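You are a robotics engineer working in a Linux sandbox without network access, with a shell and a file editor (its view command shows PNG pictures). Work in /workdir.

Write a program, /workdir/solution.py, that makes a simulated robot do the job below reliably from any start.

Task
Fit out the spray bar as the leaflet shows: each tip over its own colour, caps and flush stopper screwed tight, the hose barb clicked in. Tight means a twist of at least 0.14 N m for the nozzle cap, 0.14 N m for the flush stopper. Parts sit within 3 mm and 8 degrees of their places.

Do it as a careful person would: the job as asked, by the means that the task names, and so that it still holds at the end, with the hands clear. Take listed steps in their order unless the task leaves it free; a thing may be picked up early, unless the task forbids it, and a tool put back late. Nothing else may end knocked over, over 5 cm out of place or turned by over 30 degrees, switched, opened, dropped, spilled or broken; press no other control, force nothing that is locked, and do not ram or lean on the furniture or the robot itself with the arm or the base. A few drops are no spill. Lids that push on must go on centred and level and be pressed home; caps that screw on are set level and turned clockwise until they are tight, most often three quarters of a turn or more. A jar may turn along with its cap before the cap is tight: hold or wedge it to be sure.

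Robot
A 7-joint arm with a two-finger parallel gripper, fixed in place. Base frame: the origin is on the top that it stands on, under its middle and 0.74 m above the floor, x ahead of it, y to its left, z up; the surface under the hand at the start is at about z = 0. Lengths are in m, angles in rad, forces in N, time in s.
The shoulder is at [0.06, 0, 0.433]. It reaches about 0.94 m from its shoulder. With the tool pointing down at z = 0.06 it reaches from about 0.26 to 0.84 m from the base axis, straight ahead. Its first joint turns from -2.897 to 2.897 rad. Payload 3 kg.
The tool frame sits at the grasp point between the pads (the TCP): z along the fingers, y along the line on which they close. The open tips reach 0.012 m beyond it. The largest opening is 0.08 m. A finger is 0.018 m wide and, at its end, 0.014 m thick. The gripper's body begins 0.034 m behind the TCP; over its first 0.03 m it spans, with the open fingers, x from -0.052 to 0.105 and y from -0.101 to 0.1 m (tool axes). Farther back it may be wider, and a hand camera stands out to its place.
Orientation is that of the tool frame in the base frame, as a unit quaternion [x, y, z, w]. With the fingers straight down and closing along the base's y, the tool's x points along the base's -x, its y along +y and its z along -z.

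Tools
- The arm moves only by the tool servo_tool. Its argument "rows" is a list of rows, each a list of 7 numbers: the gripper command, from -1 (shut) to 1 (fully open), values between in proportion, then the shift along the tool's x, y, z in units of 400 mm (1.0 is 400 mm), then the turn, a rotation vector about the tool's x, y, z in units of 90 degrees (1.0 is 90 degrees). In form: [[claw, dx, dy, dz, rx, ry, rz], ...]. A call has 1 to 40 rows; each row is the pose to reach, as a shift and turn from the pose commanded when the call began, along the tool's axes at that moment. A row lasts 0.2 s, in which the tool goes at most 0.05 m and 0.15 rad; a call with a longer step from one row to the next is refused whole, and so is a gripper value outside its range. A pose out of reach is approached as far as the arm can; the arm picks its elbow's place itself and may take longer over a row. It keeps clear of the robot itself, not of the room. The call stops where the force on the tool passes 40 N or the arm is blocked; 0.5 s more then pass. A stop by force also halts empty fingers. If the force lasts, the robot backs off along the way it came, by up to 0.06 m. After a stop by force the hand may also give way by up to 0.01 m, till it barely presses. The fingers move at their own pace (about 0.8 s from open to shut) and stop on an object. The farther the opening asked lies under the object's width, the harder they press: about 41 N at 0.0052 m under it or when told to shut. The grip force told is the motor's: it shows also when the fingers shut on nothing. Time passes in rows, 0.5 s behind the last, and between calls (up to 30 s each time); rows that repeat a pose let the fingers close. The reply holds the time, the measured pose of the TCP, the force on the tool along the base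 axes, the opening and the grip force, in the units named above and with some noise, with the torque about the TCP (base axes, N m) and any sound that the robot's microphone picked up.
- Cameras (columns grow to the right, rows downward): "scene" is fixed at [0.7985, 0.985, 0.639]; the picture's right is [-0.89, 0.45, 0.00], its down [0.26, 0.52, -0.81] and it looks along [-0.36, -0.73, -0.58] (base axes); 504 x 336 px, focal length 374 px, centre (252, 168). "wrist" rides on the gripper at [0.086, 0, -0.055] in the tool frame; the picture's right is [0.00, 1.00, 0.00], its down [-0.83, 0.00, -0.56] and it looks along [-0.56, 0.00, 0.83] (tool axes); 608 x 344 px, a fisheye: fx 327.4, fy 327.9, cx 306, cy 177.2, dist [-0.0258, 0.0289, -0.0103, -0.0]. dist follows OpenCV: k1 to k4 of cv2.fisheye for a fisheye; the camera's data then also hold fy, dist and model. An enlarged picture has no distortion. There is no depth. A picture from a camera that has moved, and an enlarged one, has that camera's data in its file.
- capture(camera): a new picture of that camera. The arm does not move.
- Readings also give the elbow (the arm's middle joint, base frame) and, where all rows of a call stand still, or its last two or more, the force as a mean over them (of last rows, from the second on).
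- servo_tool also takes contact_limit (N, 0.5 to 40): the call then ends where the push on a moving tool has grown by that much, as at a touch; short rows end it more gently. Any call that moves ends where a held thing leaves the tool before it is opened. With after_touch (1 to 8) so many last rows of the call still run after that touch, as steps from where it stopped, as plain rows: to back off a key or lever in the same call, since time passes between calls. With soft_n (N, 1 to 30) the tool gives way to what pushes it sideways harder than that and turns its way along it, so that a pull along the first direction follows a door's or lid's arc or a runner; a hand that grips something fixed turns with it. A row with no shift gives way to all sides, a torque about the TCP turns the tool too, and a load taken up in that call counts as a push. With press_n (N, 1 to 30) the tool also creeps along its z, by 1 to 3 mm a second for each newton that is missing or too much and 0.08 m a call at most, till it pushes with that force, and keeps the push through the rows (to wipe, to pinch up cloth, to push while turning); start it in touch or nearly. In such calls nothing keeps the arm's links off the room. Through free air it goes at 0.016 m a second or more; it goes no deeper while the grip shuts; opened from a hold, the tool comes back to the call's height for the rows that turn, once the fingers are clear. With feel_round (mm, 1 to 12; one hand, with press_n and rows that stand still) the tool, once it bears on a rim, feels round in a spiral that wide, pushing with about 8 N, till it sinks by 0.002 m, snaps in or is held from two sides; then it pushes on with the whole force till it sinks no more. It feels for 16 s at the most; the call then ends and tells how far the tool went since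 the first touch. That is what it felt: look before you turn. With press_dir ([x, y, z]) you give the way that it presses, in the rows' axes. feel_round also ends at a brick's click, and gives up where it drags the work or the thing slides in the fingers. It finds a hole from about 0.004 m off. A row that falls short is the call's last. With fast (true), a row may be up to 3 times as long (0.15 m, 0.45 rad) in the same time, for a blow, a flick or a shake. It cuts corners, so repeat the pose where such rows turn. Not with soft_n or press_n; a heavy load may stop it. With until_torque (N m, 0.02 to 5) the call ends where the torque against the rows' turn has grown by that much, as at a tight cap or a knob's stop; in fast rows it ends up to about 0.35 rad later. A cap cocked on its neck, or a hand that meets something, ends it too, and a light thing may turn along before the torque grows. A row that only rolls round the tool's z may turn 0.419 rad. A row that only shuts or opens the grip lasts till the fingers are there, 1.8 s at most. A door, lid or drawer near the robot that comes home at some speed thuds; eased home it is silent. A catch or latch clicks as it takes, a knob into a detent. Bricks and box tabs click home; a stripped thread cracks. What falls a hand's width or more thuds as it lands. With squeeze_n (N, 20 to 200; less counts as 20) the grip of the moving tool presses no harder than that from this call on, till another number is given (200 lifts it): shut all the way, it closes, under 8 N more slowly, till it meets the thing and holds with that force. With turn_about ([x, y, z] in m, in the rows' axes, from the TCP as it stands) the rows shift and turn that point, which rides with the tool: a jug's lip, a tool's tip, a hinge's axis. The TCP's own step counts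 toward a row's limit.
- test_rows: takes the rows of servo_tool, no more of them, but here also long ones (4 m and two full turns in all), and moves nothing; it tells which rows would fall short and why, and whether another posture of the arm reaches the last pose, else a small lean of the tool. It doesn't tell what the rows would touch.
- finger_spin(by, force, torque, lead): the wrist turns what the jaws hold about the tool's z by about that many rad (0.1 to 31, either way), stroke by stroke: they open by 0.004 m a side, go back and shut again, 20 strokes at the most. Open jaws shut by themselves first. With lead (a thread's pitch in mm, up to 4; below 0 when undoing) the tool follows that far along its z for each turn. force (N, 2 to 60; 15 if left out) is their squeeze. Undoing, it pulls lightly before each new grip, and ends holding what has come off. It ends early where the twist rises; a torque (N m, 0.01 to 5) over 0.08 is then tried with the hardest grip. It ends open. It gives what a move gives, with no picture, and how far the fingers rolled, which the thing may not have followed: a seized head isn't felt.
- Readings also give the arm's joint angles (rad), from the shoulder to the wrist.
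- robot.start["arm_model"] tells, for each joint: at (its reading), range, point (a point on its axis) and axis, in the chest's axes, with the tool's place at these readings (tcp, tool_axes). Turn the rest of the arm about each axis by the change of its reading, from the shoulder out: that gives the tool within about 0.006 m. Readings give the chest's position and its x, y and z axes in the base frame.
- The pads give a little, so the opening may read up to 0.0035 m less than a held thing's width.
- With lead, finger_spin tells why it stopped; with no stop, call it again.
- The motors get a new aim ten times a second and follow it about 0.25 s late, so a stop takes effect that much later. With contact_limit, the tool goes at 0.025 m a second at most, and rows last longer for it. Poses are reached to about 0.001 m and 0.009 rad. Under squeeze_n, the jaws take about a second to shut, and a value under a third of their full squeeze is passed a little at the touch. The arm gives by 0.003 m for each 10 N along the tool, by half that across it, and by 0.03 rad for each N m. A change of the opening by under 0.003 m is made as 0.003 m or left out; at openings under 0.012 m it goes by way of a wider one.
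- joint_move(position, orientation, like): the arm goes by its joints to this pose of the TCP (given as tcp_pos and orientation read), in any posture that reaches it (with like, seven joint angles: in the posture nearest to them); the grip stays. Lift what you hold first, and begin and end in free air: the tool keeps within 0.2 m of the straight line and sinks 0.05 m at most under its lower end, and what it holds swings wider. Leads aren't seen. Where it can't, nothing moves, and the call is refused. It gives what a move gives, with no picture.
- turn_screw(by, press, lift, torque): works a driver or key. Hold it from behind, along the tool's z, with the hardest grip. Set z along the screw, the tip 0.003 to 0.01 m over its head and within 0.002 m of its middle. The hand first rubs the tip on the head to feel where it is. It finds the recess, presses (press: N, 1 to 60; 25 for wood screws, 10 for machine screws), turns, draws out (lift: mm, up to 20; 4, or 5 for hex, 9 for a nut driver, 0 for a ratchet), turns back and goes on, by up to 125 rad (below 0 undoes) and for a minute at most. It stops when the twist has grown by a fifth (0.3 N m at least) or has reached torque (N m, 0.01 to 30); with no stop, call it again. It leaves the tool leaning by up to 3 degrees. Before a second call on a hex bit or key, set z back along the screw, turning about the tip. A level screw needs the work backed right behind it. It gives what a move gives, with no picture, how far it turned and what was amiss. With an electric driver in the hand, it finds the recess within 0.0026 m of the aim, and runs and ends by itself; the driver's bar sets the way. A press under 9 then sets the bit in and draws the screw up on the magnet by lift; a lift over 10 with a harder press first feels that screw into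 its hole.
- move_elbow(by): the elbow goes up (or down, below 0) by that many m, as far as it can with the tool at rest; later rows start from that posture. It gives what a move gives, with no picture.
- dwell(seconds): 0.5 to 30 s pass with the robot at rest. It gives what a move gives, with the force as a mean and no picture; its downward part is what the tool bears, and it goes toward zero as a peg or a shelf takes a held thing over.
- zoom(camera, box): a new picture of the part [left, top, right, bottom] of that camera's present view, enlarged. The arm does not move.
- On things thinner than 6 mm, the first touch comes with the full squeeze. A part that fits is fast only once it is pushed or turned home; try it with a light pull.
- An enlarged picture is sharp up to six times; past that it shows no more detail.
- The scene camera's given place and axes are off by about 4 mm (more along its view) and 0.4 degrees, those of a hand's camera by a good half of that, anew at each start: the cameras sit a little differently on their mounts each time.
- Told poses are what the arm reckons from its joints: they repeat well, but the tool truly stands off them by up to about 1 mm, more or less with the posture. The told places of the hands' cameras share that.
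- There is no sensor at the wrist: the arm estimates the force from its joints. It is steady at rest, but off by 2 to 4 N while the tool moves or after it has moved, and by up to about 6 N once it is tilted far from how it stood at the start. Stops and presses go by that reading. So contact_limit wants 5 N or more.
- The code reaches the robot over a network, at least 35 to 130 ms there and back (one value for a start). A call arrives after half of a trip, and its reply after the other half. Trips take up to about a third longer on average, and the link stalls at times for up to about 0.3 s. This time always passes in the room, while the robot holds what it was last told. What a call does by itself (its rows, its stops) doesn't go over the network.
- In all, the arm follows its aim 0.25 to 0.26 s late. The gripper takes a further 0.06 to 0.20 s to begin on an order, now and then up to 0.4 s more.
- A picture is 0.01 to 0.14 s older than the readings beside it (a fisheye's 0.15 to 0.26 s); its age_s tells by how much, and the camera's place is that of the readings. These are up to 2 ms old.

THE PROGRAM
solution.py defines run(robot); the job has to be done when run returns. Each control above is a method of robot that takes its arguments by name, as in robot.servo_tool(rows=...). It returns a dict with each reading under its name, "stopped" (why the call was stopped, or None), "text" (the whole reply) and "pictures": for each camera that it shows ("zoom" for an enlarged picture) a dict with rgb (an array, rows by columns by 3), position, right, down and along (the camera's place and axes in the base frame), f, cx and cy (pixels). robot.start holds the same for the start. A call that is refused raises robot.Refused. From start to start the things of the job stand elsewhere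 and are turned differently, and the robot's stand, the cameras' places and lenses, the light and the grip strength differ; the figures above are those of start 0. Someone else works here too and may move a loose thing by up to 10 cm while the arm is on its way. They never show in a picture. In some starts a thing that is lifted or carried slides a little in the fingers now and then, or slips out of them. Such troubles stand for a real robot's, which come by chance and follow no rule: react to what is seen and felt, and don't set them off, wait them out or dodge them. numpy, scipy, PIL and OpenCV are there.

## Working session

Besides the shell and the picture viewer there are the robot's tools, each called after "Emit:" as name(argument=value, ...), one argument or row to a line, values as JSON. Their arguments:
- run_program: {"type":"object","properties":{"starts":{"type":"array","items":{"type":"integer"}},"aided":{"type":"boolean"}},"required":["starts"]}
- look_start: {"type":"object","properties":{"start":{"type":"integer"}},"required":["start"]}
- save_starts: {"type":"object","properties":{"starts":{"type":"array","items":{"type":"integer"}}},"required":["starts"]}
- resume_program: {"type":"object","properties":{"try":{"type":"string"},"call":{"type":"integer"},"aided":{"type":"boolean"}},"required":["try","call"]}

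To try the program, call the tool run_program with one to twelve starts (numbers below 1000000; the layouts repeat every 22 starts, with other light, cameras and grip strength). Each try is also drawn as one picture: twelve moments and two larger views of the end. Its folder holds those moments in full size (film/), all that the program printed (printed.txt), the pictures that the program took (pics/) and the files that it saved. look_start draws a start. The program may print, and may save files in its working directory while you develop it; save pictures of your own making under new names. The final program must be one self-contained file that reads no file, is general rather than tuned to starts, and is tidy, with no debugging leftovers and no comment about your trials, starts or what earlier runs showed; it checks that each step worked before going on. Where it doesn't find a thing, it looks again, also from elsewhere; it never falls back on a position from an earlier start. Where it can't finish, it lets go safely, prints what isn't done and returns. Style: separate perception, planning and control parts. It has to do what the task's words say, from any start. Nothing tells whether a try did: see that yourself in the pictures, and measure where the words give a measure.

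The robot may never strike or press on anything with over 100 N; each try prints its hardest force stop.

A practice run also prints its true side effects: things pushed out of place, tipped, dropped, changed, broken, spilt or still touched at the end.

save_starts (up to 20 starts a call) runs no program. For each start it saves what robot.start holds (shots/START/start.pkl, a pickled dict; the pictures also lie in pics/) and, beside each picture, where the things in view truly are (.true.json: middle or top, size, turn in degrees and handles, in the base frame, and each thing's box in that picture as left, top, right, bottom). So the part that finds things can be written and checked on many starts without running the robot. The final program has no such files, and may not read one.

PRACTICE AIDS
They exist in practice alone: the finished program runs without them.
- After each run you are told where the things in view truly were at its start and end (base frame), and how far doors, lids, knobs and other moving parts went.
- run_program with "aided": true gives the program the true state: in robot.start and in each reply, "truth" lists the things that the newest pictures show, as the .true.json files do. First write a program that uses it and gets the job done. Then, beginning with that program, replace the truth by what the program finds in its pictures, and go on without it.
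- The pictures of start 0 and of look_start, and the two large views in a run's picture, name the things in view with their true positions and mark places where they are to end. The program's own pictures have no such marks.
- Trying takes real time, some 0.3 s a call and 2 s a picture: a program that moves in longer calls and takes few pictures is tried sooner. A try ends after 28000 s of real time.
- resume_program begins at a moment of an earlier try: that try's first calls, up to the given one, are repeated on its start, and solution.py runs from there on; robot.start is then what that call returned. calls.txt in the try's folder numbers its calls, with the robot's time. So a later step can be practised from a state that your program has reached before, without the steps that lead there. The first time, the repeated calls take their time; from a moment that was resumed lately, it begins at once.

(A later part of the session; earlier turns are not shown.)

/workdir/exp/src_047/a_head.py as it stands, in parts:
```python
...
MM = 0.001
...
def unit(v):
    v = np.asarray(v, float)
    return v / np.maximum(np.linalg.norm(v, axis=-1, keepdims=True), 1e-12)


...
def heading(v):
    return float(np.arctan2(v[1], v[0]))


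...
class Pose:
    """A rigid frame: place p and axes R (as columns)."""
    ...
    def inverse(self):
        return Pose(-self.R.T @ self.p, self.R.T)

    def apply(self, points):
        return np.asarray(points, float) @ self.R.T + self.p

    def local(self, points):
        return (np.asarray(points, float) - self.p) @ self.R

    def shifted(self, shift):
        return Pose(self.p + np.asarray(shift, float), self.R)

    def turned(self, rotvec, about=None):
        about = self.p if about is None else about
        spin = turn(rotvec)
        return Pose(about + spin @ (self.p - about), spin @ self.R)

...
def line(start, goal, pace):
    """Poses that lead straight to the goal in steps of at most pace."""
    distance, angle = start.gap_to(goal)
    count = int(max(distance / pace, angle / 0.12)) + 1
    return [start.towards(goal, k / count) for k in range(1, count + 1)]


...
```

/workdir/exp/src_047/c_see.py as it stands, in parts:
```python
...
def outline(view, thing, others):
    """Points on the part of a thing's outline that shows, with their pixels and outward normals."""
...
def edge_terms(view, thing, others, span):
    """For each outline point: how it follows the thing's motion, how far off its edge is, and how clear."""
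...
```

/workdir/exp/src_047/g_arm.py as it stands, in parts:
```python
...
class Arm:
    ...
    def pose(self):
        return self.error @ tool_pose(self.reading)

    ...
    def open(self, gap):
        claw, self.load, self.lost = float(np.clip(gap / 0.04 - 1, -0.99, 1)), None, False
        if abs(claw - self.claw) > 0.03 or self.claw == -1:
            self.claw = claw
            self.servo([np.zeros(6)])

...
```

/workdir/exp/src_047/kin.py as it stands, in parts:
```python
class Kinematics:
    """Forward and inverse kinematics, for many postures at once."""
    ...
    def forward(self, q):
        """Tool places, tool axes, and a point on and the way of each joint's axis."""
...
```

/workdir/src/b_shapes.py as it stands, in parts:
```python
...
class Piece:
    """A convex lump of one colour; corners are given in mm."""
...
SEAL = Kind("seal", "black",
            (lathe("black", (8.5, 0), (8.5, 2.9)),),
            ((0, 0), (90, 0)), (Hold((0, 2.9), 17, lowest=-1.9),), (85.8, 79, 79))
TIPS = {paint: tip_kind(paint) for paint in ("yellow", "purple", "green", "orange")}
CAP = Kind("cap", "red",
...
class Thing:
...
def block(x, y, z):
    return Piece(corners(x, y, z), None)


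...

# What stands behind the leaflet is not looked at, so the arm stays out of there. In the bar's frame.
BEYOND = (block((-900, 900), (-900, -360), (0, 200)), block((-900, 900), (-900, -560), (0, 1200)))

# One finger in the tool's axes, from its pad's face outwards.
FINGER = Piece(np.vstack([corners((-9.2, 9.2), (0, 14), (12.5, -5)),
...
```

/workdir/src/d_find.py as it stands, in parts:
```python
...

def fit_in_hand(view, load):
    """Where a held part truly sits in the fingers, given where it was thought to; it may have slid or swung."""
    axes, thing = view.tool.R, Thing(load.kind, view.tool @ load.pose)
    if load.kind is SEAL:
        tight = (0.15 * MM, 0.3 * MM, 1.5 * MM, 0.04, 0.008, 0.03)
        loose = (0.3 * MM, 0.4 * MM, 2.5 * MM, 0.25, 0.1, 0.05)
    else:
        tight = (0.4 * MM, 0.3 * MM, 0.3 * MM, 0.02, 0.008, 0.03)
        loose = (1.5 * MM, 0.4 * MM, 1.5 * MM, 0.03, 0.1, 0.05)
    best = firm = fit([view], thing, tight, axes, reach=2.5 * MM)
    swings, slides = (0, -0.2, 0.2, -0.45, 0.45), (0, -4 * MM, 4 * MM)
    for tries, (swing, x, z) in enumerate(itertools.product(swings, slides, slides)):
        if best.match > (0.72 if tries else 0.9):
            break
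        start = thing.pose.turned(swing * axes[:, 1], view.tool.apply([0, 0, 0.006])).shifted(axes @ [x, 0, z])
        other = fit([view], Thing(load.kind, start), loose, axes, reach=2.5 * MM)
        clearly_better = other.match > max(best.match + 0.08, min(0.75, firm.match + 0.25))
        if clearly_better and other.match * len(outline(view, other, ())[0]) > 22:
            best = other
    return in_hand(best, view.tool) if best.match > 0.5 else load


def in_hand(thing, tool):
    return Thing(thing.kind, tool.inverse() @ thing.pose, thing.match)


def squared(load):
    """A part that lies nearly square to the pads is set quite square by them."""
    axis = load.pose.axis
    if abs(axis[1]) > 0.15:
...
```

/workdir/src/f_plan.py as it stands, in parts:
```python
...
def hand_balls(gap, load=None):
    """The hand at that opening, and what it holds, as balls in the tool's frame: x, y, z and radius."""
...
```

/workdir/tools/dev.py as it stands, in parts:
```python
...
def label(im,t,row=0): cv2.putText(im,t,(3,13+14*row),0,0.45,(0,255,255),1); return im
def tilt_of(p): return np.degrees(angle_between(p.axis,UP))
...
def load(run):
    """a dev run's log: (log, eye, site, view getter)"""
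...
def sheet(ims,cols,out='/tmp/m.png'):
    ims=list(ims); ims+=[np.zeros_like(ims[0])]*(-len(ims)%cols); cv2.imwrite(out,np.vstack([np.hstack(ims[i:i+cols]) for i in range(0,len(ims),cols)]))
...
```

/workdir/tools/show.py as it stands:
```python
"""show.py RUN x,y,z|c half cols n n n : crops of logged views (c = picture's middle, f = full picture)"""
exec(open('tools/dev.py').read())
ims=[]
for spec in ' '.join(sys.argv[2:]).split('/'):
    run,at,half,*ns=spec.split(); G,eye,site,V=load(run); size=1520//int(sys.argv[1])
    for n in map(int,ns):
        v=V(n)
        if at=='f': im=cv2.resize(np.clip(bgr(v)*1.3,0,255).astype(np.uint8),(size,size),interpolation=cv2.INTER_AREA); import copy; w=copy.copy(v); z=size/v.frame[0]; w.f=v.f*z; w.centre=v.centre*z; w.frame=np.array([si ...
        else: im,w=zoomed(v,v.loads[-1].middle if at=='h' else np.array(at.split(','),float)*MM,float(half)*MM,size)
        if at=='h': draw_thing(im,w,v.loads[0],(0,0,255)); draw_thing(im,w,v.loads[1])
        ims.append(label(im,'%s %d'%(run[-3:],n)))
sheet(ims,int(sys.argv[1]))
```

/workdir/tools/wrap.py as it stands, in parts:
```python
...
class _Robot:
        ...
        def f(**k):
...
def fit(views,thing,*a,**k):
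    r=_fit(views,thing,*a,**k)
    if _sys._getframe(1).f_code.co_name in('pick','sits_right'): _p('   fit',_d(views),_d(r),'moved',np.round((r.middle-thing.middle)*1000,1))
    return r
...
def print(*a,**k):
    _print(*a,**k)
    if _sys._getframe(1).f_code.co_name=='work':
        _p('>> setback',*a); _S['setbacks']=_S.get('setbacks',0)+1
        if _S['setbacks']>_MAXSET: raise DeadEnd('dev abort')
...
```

View /tmp/m.png

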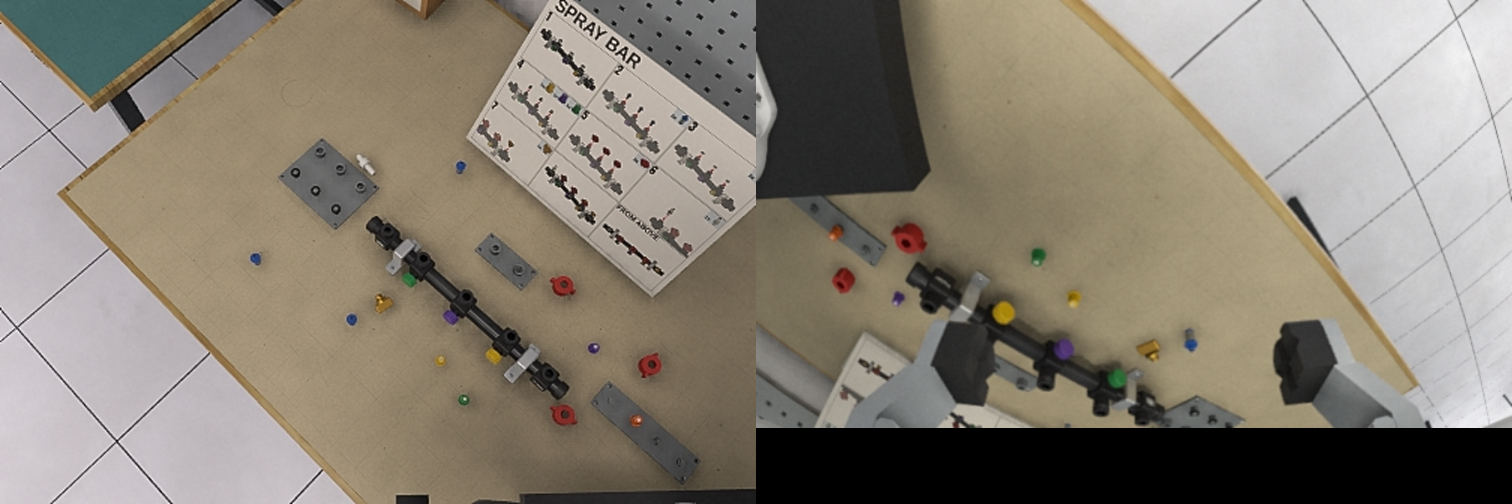

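```bash
cd /workdir && export PYTHONPATH=$PYTHONPATH:. && cat > /tmp/t.py <<'EOF'
exec(open('tools/dev.py').read())
import json
G,eye,site,V=load('049_start247'); kin=Kinematics(G['start'])
q=G['views'][158]['q']-np.array([0.78,0.58,0.56,-0.4,0.63,0.97,0.81]); p,R,pts,ax=kin.forward(q); print(q,p,R[0][:,2])
B=hand_balls(0.028); P=site.bar.pose.local(p[0]+B[:,:3]@R[0].T); k=np.argmin(P[:,1]-B[:,3]); print(P[k],B[k]); print(site.bar.pose.local(pts[0]))
print('prev',G['views'][157]['q'])
# wall foot in the bar frame, from the scene pictures
ims=[]
for r in('049_start247','049_start244','049_start243','049_start242'):
    G,eye,site,V=load(r); im=cv2.imread('runs/%s/pics/000_scene.png'%r); c=json.load(open('runs/%s/pics/000_scene.json'%r))
    xs,ys=np.meshgrid(np.arange(-0.9,0.9,0.0025),np.arange(0.45,-0.75,-0.0025)); d=site.bar.pose.apply(np.stack([xs,ys,0*xs],-1))-c['position']; z=d@c['along']
    t=cv2.remap(im,(c['cx']+c['f']*(d@c['right'])/z).astype('f4'),(c['cy']+c['f']*(d@c['down'])/z).astype('f4'),1)
    for y in(-0.4,-0.5,-0.6): cv2.line(t,(0,int((0.45-y)/0.0025)),(720,int((0.45-y)/0.0025)),(0,255,255),1)
    ims.append(label(t,r))
sheet(ims,2)
EOF
python3 /tmp/t.py
```

```text
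[-0.297 -0.037 -0.426  2.526 -0.611 -0.434 -3.02 ] [[ 0.5503 -0.3054  0.4597]] [ 0.782  -0.3574 -0.5106]
[-0.4139 -0.5164  0.5175] [ 0.02   0.101 -0.034  0.003]
[[-0.4577  0.0732  0.4331]
 [-0.4577  0.0732  0.4331]
 [-0.4632  0.0836  0.7489]
 [-0.458   0.0013  0.7517]
 [-0.4351 -0.2958  0.4958]
 [-0.4351 -0.2958  0.4958]
 [-0.3564 -0.4088  0.5109]]
prev [-0.745  0.49  -0.047  2.478 -2.637  0.103 -3.389]
```

View /tmp/m.png

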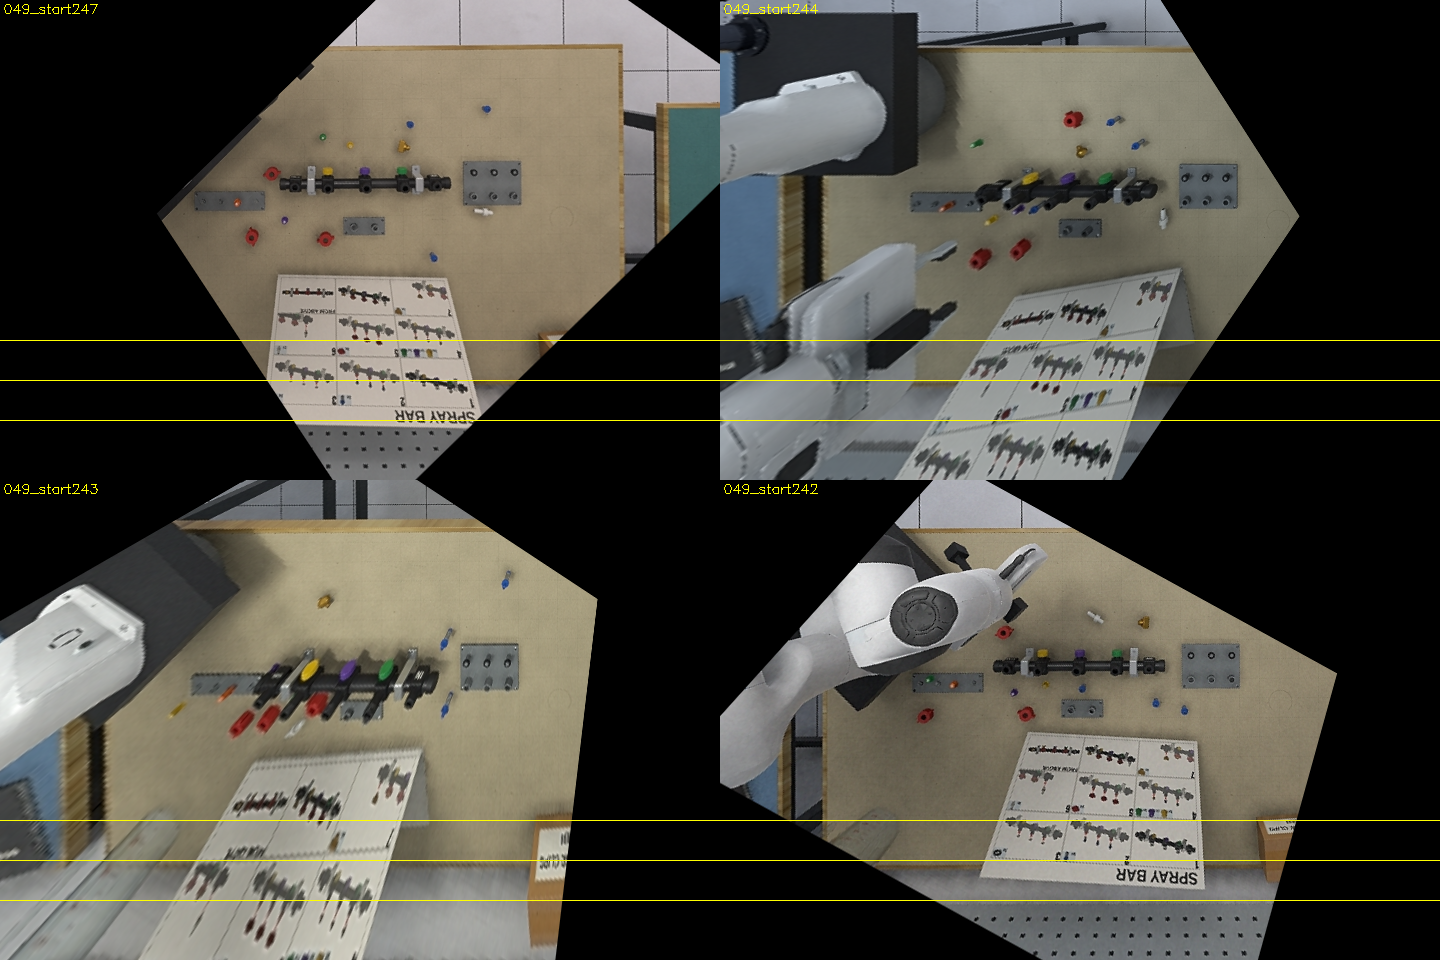

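```bash
cd /workdir && export PYTHONPATH=$PYTHONPATH:. && grep -n "view 25[0-4]\|view 21[0-4] " runs/049_start247/trace.txt | grep "#" | cut -c1-150; python3 tools/show.py 4 049_start246 h 16 88 89 / 049_start247 h 16 252 253 / 049_start242 h 16 122 123 /  049_start246 h 16 107 108 2>&1 | tail -1
```

```text
1501:     #706 view 212 TRUE rubber seal [0.318, -0.252, 0.002] tilt0 yaw-116.0 z[0.0, 0.003]
1510:     #713 view 213 TRUE rubber seal [0.291, -0.228, 0.064] tilt13 yaw-108.0 z[0.06, 0.067]
1761:     #819 view 250
1770:     #823 view 251 TRUE rubber seal [0.194, 0.372, 0.002] tilt0 yaw-13.0 z[0.0, 0.003]
1777:     #828 view 252 TRUE rubber seal [0.194, 0.371, 0.062] tilt0 yaw-15.0 z[0.06, 0.063]
1785:     #832 view 253 TRUE rubber seal [0.499, 0.336, 0.125] tilt1 yaw-62.0 z[0.124, 0.127]
1795:     #837 view 254 TRUE nozzle strainer [0.499, 0.336, 0.071] tilt0 yaw-67.0 z[0.054, 0.087] TRUE rubber seal [0.496, 0.333, 0.085] tilt45 yaw-56
IndexError: list index out of range
```

View /tmp/m.png

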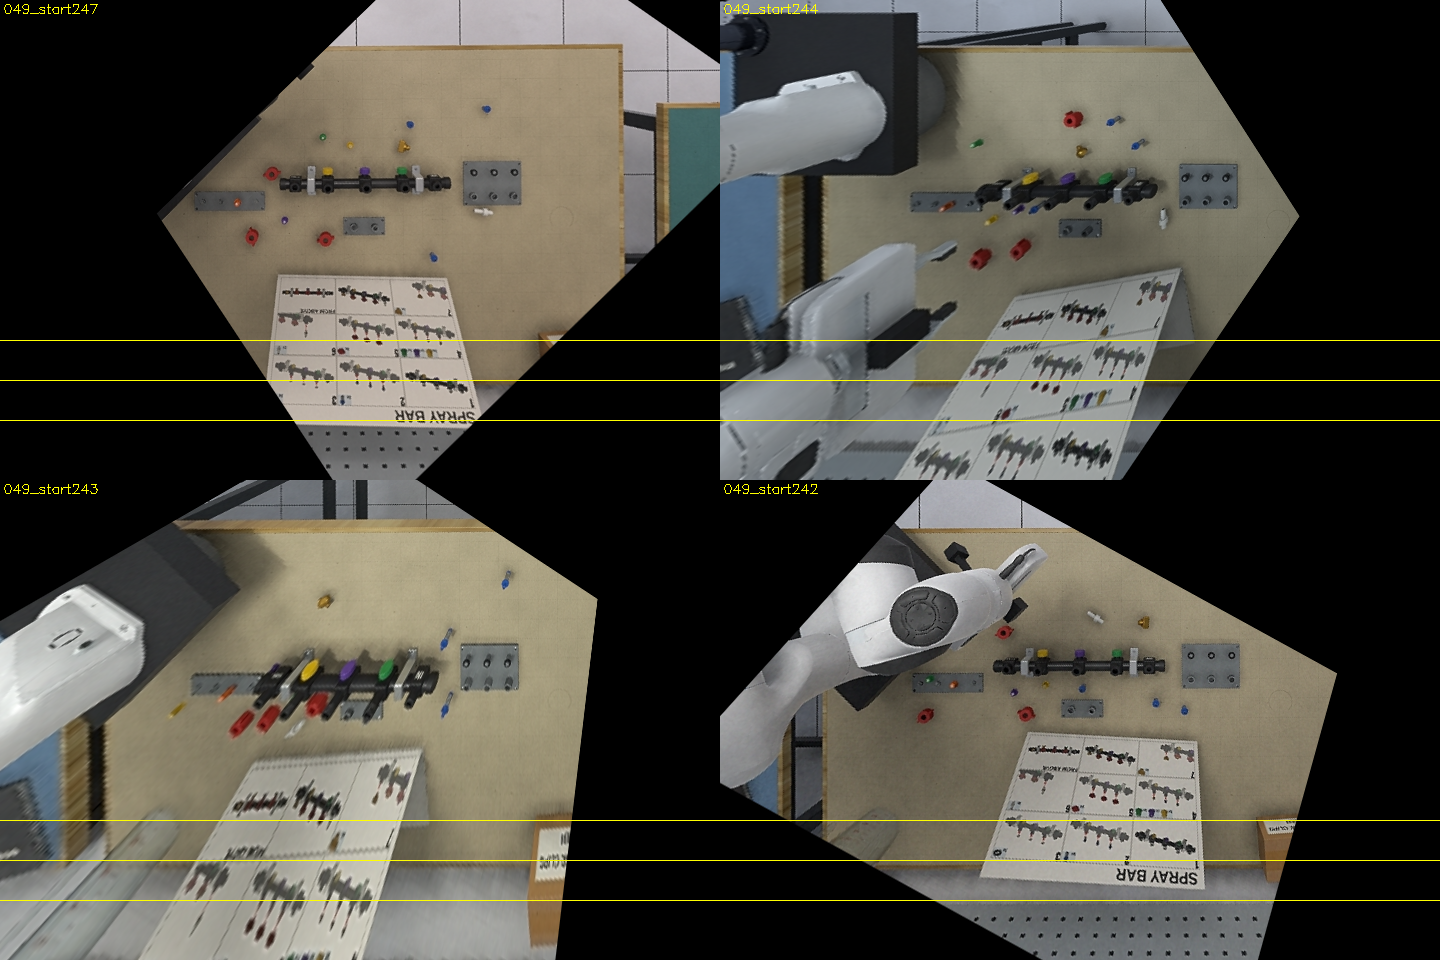

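```bash
cd /workdir && export PYTHONPATH=$PYTHONPATH:. && cat > tools/held.py <<'EOF'
"""held.py RUNGLOB... : in-hand seal fits against the truth; keeps them in /tmp/held.pkl"""
exec(open('tools/dev.py').read())
out=[]
for r in sorted(x for p in sys.argv[1:] for x in glob.glob('runs/'+p)):
    try: G,eye,site,V=load(r)
    except Exception: continue
    for n,l in enumerate(G['views']):
        if not l.get('load') or l['load'][0][0]!='seal' or not l['truth']: continue
        v=V(n); T=[t for t in l['truth'] if t['name']=='rubber seal' and np.linalg.norm(np.array(t['centre'])-v.tool.p)<0.022]
        if not T or v.gap<0.002: continue
        c=v.tool.local(np.array(T[0]['centre'])); e=v.tool.local(v.loads[1].middle)-c
        out.append((r,n,v.gap,c,min(T[0]['tilt'],180-T[0]['tilt']),e,tilt_of(v.loads[1].pose),v.loads[1].match))
pickle.dump(out,open('/tmp/held.pkl','wb')); print(len(out))
for r,n,g,c,t,e,tt,m in out:
    if g<0.0157 and (np.abs(e).max()>0.0016 or abs(t-tt)>8): print(r[5:],n,'gap %.1f'%(g*1000),np.round(c*1000,1),'tilt',t,round(tt),'err',np.round(e*1000,1),'m%.2f'%m)
print(np.histogram([x[2]*1000 for x in out],np.arange(10,19)))
EOF
python3 tools/held.py '04[2-69]_*'; python3 tools/show.py 4 049_start246 h 16 88 89 / 049_start247 h 16 252 253 / 049_start242 h 16 122 123 /  049_start247 h 16 213 && echo ok
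```

```text
177
042_start189 77 gap 14.9 [ 1.7 -0.1 10.5] tilt 2 1 err [-1.8  0.5  1. ] m0.80
042_start190 85 gap 15.2 [-0.3 -0.   7.5] tilt 2 2 err [-0.   0.   1.6] m1.00
042_start195 96 gap 15.4 [ 5.8 -0.1 12.1] tilt 0 1 err [ 1.7  0.1 -1.7] m1.00
042_start196 67 gap 15.0 [-5.   0.5  8.6] tilt 8 1 err [-2.  -0.4  0.6] m1.00
049_start242 200 gap 14.6 [-1.3 -0.9 19.3] tilt 0 5 err [ 2.7  0.4 -1.7] m0.61
049_start243 207 gap 14.7 [-4.8 -0.2 11. ] tilt 2 1 err [-2.1  0.3  1.1] m1.00
049_start243 208 gap 14.7 [-4.8  0.1 11.6] tilt 1 1 err [-2.1  0.   0.5] m1.00
049_start245 71 gap 15.0 [ 6.8  0.1 11.1] tilt 19 20 err [ 0.7 -0.1 -1.9] m1.00
049_start245 73 gap 15.0 [ 6.7  0.1 11. ] tilt 0 0 err [ 0.8 -0.1 -1.8] m0.90
049_start246 88 gap 15.0 [-5.4 -0.3 10.2] tilt 7 12 err [-4.6  0.1  3.9] m0.83
049_start246 89 gap 15.0 [-5.3 -0.4 10.4] tilt 6 0 err [-4.7  0.2  3.7] m0.85
049_start247 91 gap 14.5 [-0.1  0.5  8. ] tilt 26 29 err [-3.3 -0.6  4.5] m0.87
049_start247 213 gap 15.5 [0.7 1.7 8.8] tilt 13 14 err [-0.5 -1.7  0.5] m1.00
049_start247 240 gap 15.4 [1.8 0.6 7.4] tilt 22 25 err [-1.7 -0.4 -0.1] m0.90
049_start247 253 gap 14.9 [ 0.9  0.5 11.2] tilt 1 1 err [-4.3 -0.3  2.8] m0.86
(array([  0,   0,   0,   0,  19, 128,  30,   0]), array([10, 11, 12, 13, 14, 15, 16, 17, 18]))
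ok
```

View /tmp/m.png

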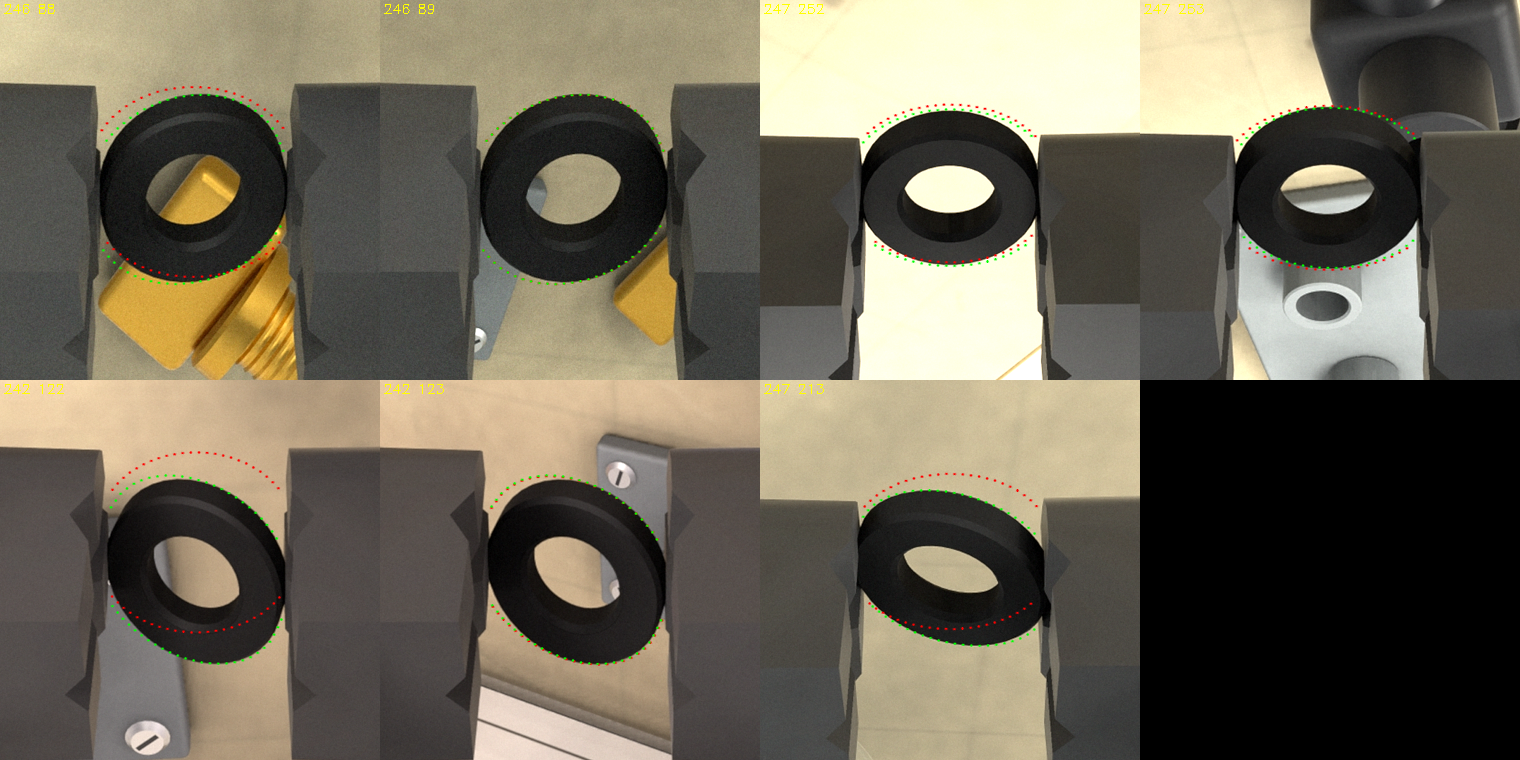

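```bash
cd /workdir && export PYTHONPATH=$PYTHONPATH:. && cat > /tmp/t.py <<'EOF'
exec(open('tools/dev.py').read())
import dataclasses
D=pickle.load(open('/tmp/held.pkl','rb')); D=[d for d in D if d[3][2]<0.016]; sel=sorted(D,key=lambda d:d[2]); sel=sel[:24]+sel[24::8]
cache={}; VS=[]
for r,n,g,c,t,e,tt,m in sel:
    if r not in cache: cache={r:load(r)}
    v=cache[r][3](n); VS.append((v,c,g,t))
def oval(a,b): return dataclasses.replace(SEAL,pieces=(Piece(SEAL.points*[a/8.5,b/8.5,1]/MM,'black'),))
def aligned(pose,y):
    z=pose.axis; x=unit(np.cross(y,z)); return Pose(pose.p,np.column_stack([x,np.cross(z,x),z]))
for v,c,g,t in VS:
    pose=aligned(v.loads[1].pose,v.tool.R[:,1]); pose=pose.shifted(v.tool.apply(c)-pose.apply(SEAL.centre)); best=[]
    for a in(8.2,8.5,8.8,9.1):
      for b in(7.2,7.5,7.8,8.1,8.5):
        k=oval(a,b); f=fit([v],Thing(k,pose),(0.3*MM,1*MM,1.5*MM,0.25,0.15,0.2),v.tool.R,reach=1.5*MM)
        J,off,cl,_=edge_terms(v,f,(),0.8*MM); best.append((np.sqrt(np.sum(cl*np.minimum(off,0.5*MM)**2)/cl.sum())/MM,a,b,f.match))
    print(v.n,'gap %.1f'%(g*1000),'tilt',t,[np.round(x,2).tolist() for x in sorted(best)[:2]],'round %.2f'%[x for x in best if x[1:3]==(8.5,8.5)][0][0])
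EOF
OPENBLAS_NUM_THREADS=1 python3 /tmp/t.py
```

```text
168 gap 14.1 tilt 5 [[0.01, 8.2, 7.5, 1.0], [0.02, 8.5, 7.5, 1.0]] round 0.34
91 gap 14.5 tilt 26 [[0.16, 8.5, 8.5, 0.68], [0.16, 9.1, 8.5, 0.69]] round 0.16
89 gap 14.6 tilt 3 [[0.04, 9.1, 7.5, 1.0], [0.04, 8.8, 7.5, 1.0]] round 0.24
207 gap 14.7 tilt 2 [[0.01, 8.5, 7.8, 1.0], [0.02, 8.2, 7.8, 1.0]] round 0.23
208 gap 14.7 tilt 1 [[0.01, 8.5, 7.8, 1.0], [0.02, 8.2, 7.8, 1.0]] round 0.21
43 gap 14.8 tilt 2 [[0.01, 9.1, 8.1, 1.0], [0.01, 8.2, 8.1, 1.0]] round 0.06
44 gap 14.8 tilt 1 [[0.01, 8.8, 8.1, 1.0], [0.01, 8.5, 8.1, 1.0]] round 0.06
45 gap 14.8 tilt 1 [[0.05, 9.1, 7.8, 1.0], [0.05, 8.5, 8.1, 1.0]] round 0.06
242 gap 14.8 tilt 0 [[0.05, 9.1, 7.2, 1.0], [0.06, 8.8, 7.2, 1.0]] round 0.31
243 gap 14.8 tilt 1 [[0.04, 9.1, 7.2, 1.0], [0.05, 8.5, 7.2, 1.0]] round 0.27
76 gap 14.9 tilt 1 [[0.05, 9.1, 7.2, 1.0], [0.07, 8.8, 7.2, 1.0]] round 0.34
77 gap 14.9 tilt 2 [[0.04, 8.8, 7.2, 1.0], [0.04, 9.1, 7.2, 1.0]] round 0.29
92 gap 14.9 tilt 3 [[0.04, 8.2, 8.5, 1.0], [0.05, 8.5, 8.5, 1.0]] round 0.05
68 gap 14.9 tilt 6 [[0.13, 8.8, 8.1, 0.95], [0.13, 8.5, 8.5, 0.93]] round 0.13
93 gap 14.9 tilt 7 [[0.03, 9.1, 8.1, 1.0], [0.03, 8.8, 8.1, 1.0]] round 0.05
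252 gap 14.9 tilt 0 [[0.05, 8.2, 7.5, 1.0], [0.06, 8.5, 7.5, 1.0]] round 0.31
253 gap 14.9 tilt 1 [[0.11, 8.8, 7.2, 0.93], [0.12, 9.1, 7.2, 0.92]] round 0.28
100 gap 15.0 tilt 0 [[0.04, 9.1, 7.5, 1.0], [0.04, 8.8, 7.5, 1.0]] round 0.33
101 gap 15.0 tilt 1 [[0.08, 8.2, 7.5, 0.96], [0.08, 8.5, 7.5, 0.96]] round 0.28
67 gap 15.0 tilt 8 [[0.02, 8.8, 8.1, 1.0], [0.03, 9.1, 8.1, 1.0]] round 0.11
47 gap 15.0 tilt 8 [[0.01, 8.5, 8.5, 1.0], [0.07, 8.8, 8.5, 1.0]] round 0.01
44 gap 15.0 tilt 5 [[0.01, 9.1, 8.1, 1.0], [0.01, 8.8, 8.1, 1.0]] round 0.06
45 gap 15.0 tilt 1 [[0.03, 9.1, 8.1, 1.0], [0.03, 8.8, 8.1, 1.0]] round 0.05
42 gap 15.0 tilt 3 [[0.01, 8.8, 8.1, 1.0], [0.01, 8.5, 8.1, 1.0]] round 0.06
43 gap 15.0 tilt 2 [[0.01, 9.1, 8.1, 1.0], [0.02, 8.8, 8.1, 1.0]] round 0.06
74 gap 15.0 tilt 0 [[0.09, 8.8, 8.1, 0.93], [0.09, 8.5, 8.1, 0.93]] round 0.12
85 gap 15.1 tilt 2 [[0.04, 8.8, 7.5, 1.0], [0.04, 9.1, 7.5, 1.0]] round 0.35
113 gap 15.1 tilt 2 [[0.04, 9.1, 7.8, 1.0], [0.05, 8.8, 7.8, 1.0]] round 0.15
69 gap 15.2 tilt 0 [[0.01, 9.1, 8.1, 1.0], [0.01, 8.8, 8.1, 1.0]] round 0.05
67 gap 15.3 tilt 9 [[0.03, 9.1, 8.1, 1.0], [0.03, 8.8, 8.1, 1.0]] round 0.04
48 gap 15.3 tilt 3 [[0.04, 8.2, 8.5, 1.0], [0.05, 8.5, 8.5, 1.0]] round 0.05
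92 gap 15.4 tilt 1 [[0.03, 9.1, 8.1, 1.0], [0.03, 8.8, 8.1, 1.0]] round 0.08
80 gap 15.4 tilt 1 [[0.03, 9.1, 8.1, 1.0], [0.03, 8.8, 8.1, 1.0]] round 0.08
240 gap 15.4 tilt 22 [[0.06, 8.8, 7.8, 1.0], [0.06, 8.5, 7.8, 1.0]] round 0.27
52 gap 15.5 tilt 0 [[0.2, 8.5, 7.2, 0.75], [0.2, 9.1, 7.2, 0.75]] round 0.26
65 gap 15.6 tilt 2 [[0.1, 9.1, 8.1, 0.71], [0.1, 8.8, 8.1, 0.71]] round 0.11
48 gap 15.8 tilt 3 [[0.03, 9.1, 8.1, 1.0], [0.04, 8.8, 8.1, 1.0]] round 0.08
101 gap 15.8 tilt 6 [[0.04, 9.1, 8.1, 1.0], [0.04, 8.8, 8.1, 1.0]] round 0.07
80 gap 15.8 tilt 10 [[0.04, 9.1, 8.1, 1.0], [0.05, 8.8, 8.1, 1.0]] round 0.07
55 gap 16.0 tilt 3 [[0.03, 9.1, 8.1, 1.0], [0.04, 8.8, 8.1, 1.0]] round 0.08
86 gap 16.0 tilt 1 [[0.02, 9.1, 8.1, 1.0], [0.03, 8.8, 8.1, 1.0]] round 0.07
48 gap 16.1 tilt 9 [[0.05, 8.5, 8.5, 1.0], [0.07, 8.2, 8.5, 1.0]] round 0.05
74 gap 16.1 tilt 1 [[0.02, 9.1, 8.1, 1.0], [0.02, 8.8, 8.1, 1.0]] round 0.07
```

```bash
cd /workdir && export PYTHONPATH=$PYTHONPATH:. && cat > /tmp/e3.py <<'EOF'
from tools.ed import sub
sub('b_shapes.py',
('# What stands behind the leaflet','# One finger in the tool'),
'''# What stands beside and behind the leaflet is not looked at, so the arm stays out of there; then comes the wall.
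BEYOND = (block((-900, 900), (-900, -360), (0, 260)), block((-900, 900), (-900, -490), (0, 1200)))

''',
'''TIPS = {paint:''','''# The seal as the pads may squash it, which close along its y.
OVALS = tuple(replace(SEAL, pieces=(Piece(SEAL.points / MM * [1 + (1 - share) / 4, share, 1], "black"),))
              for share in (0.95, 1.0, 0.9, 0.85))
TIPS = {paint:''')
sub('a_head.py','import dataclass','import dataclass, replace')
sub('d_find.py',
('def fit_in_hand','def in_hand'),
'''def fit_in_hand(view, load):
    """Where a held part truly sits in the fingers, given where it was thought to; it may have slid or swung."""
    def fit_from(start, spread):
        return max((fit([view], Thing(shape, start), spread, axes, reach=2.5 * MM) for shape in shapes),
                   key=lambda thing: thing.match)

    axes, pose, slides = view.tool.R, view.tool @ load.pose, (0, -4 * MM, 4 * MM)
    if load.kind is SEAL:
        pose = pose.turned((heading(load.pose.R[1]) - np.pi / 2) * pose.axis)
        shapes, sideways = OVALS, (0,)
        tight = (0.15 * MM, 0.3 * MM, 1.5 * MM, 0.04, 0.008, 0.03)
        loose = (0.3 * MM, 0.4 * MM, 2.5 * MM, 0.25, 0.1, 0.05)
    else:
        shapes, sideways = (load.kind,), slides
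        tight = (0.4 * MM, 0.3 * MM, 0.3 * MM, 0.02, 0.008, 0.03)
        loose = (1.5 * MM, 0.4 * MM, 1.5 * MM, 0.03, 0.1, 0.05)
    best = firm = fit_from(pose, tight)
    for tries, (swing, x, z) in enumerate(itertools.product((0, -0.2, 0.2, -0.45, 0.45), sideways, slides)):
        if best.match > (0.72 if tries else 0.9):
            break
        other = fit_from(pose.turned(swing * axes[:, 1], view.tool.apply([0, 0, 0.006])).shifted(axes @ [x, 0, z]),
                         loose)
        clearly_better = other.match > max(best.match + 0.08, min(0.75, firm.match + 0.25))
        if clearly_better and other.match * len(outline(view, other, ())[0]) > 22:
            best = other
    return Thing(load.kind, view.tool.inverse() @ best.pose, best.match) if best.match > 0.5 else load


''')
EOF
python3 /tmp/e3.py; cat > /tmp/t.py <<'EOF'
exec(open('tools/dev.py').read())
D=pickle.load(open('/tmp/held.pkl','rb')); D=[d for d in D if d[3][2]<0.016]; cache={}; E=[]; last=None
for r,n,g,c,t,e,tt,m in D:
    if r not in cache: cache={r:load(r)}; last=None
    v=cache[r][3](n); prior=in_hand(v.loads[0],v.tool)
    if last and last[0]==n-1: prior=last[1]
    f=fit_in_hand(v,prior); last=(n,f); e2=f.middle-c; t2=tilt_of(v.tool@f.pose); E.append([*e*1000,*e2*1000,tt-t,t2-t,m,f.match])
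    if abs(e2[0])>0.0014 or abs(e[0])>0.0014 or abs(t2-t)>6: print(r[5:],n,'gap %.1f'%(g*1000),np.round(c*1000,1),'tilt',t,round(tt),round(t2),'err',np.round(e*1000,1),np.round(e2*1000,1),'m%.2f %.2f'%(m,f.match))
E=np.array(E); print(np.round(E.mean(0),2),np.round(E.std(0),2))
EOF
OPENBLAS_NUM_THREADS=1 python3 /tmp/t.py
```

```text
042_start187 101 gap 15.0 [ 1.4  0.1 11.4] tilt 1 0 0 err [-1.6 -0.5  0.2] [-1.6 -0.2  0.3] m0.87 0.98
042_start189 53 gap 15.8 [2.  0.  7.9] tilt 4 3 3 err [-1.7  0.   0.8] [-1.7 -0.   0.8] m1.00 1.00
042_start189 77 gap 14.9 [ 1.7 -0.1 10.5] tilt 2 1 2 err [-1.8  0.5  1. ] [-1.9  0.   1. ] m0.80 1.00
042_start190 74 gap 15.2 [ 6.2 -0.3  9.2] tilt 3 3 3 err [ 1.4  0.2 -0.3] [ 1.4  0.2 -0.3] m1.00 1.00
042_start192 55 gap 16.1 [ 1.6 -0.6  8.8] tilt 5 5 5 err [-1.7  0.6  0.4] [-1.7  0.6  0.4] m1.00 1.00
042_start192 56 gap 16.1 [1.5 0.3 7.9] tilt 1 0 0 err [-1.5 -0.2  1.4] [-1.5 -0.2  1.4] m1.00 1.00
042_start195 96 gap 15.4 [ 5.8 -0.1 12.1] tilt 0 1 1 err [ 1.7  0.1 -1.7] [ 1.7  0.1 -1.7] m1.00 1.00
042_start195 124 gap 15.4 [ 8.7 -0.2 11.4] tilt 0 0 1 err [-1.4  0.2  0.3] [-1.4  0.2  0.3] m1.00 1.00
042_start196 67 gap 15.0 [-5.   0.5  8.6] tilt 8 1 1 err [-2.  -0.4  0.6] [-2.  -0.4  0.6] m1.00 1.00
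042_start197 47 gap 15.0 [-6.7  1.1  9.1] tilt 8 1 1 err [-0.2 -1.  -0.6] [-0.1 -1.1 -0.6] m1.00 1.00
046_start213 54 gap 16.1 [1.4 0.2 8.5] tilt 1 2 2 err [-1.6 -0.2  1.5] [-1.6 -0.2  1.5] m1.00 1.00
046_start218 42 gap 15.2 [ 5.2 -0.   7.7] tilt 7 6 7 err [1.5 0.  0.3] [1.5 0.  0.3] m1.00 1.00
049_start243 207 gap 14.7 [-4.8 -0.2 11. ] tilt 2 1 2 err [-2.1  0.3  1.1] [-2.1  0.3  1.1] m1.00 1.00
049_start243 208 gap 14.7 [-4.8  0.1 11.6] tilt 1 1 1 err [-2.1  0.   0.5] [-2.1 -0.   0.5] m1.00 1.00
049_start246 88 gap 15.0 [-5.4 -0.3 10.2] tilt 7 12 10 err [-4.6  0.1  3.9] [-0.7  0.4  1.1] m0.83 1.00
049_start246 89 gap 15.0 [-5.3 -0.4 10.4] tilt 6 0 6 err [-4.7  0.2  3.7] [-0.8  0.4  1. ] m0.85 1.00
049_start247 78 gap 15.7 [ 5.2 -0.2 10.5] tilt 1 0 0 err [ 2.3  0.2 -1.2] [ 2.3  0.1 -1.2] m1.00 1.00
049_start247 91 gap 14.5 [-0.1  0.5  8. ] tilt 26 29 28 err [-3.3 -0.6  4.5] [ 0.5 -0.3  2.4] m0.87 0.75
049_start247 240 gap 15.4 [1.8 0.6 7.4] tilt 22 25 24 err [-1.7 -0.4 -0.1] [-1.7 -0.6  0.1] m0.90 1.00
049_start247 253 gap 14.9 [ 0.9  0.5 11.2] tilt 1 1 1 err [-4.3 -0.3  2.8] [-0.4 -0.4 -0.3] m0.86 0.95
[-0.35 -0.03  0.22 -0.24 -0.01  0.14 -0.62 -0.49  0.96  0.99] [0.98 0.54 0.84 0.78 0.55 0.67 1.52 1.4  0.07 0.04]
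```

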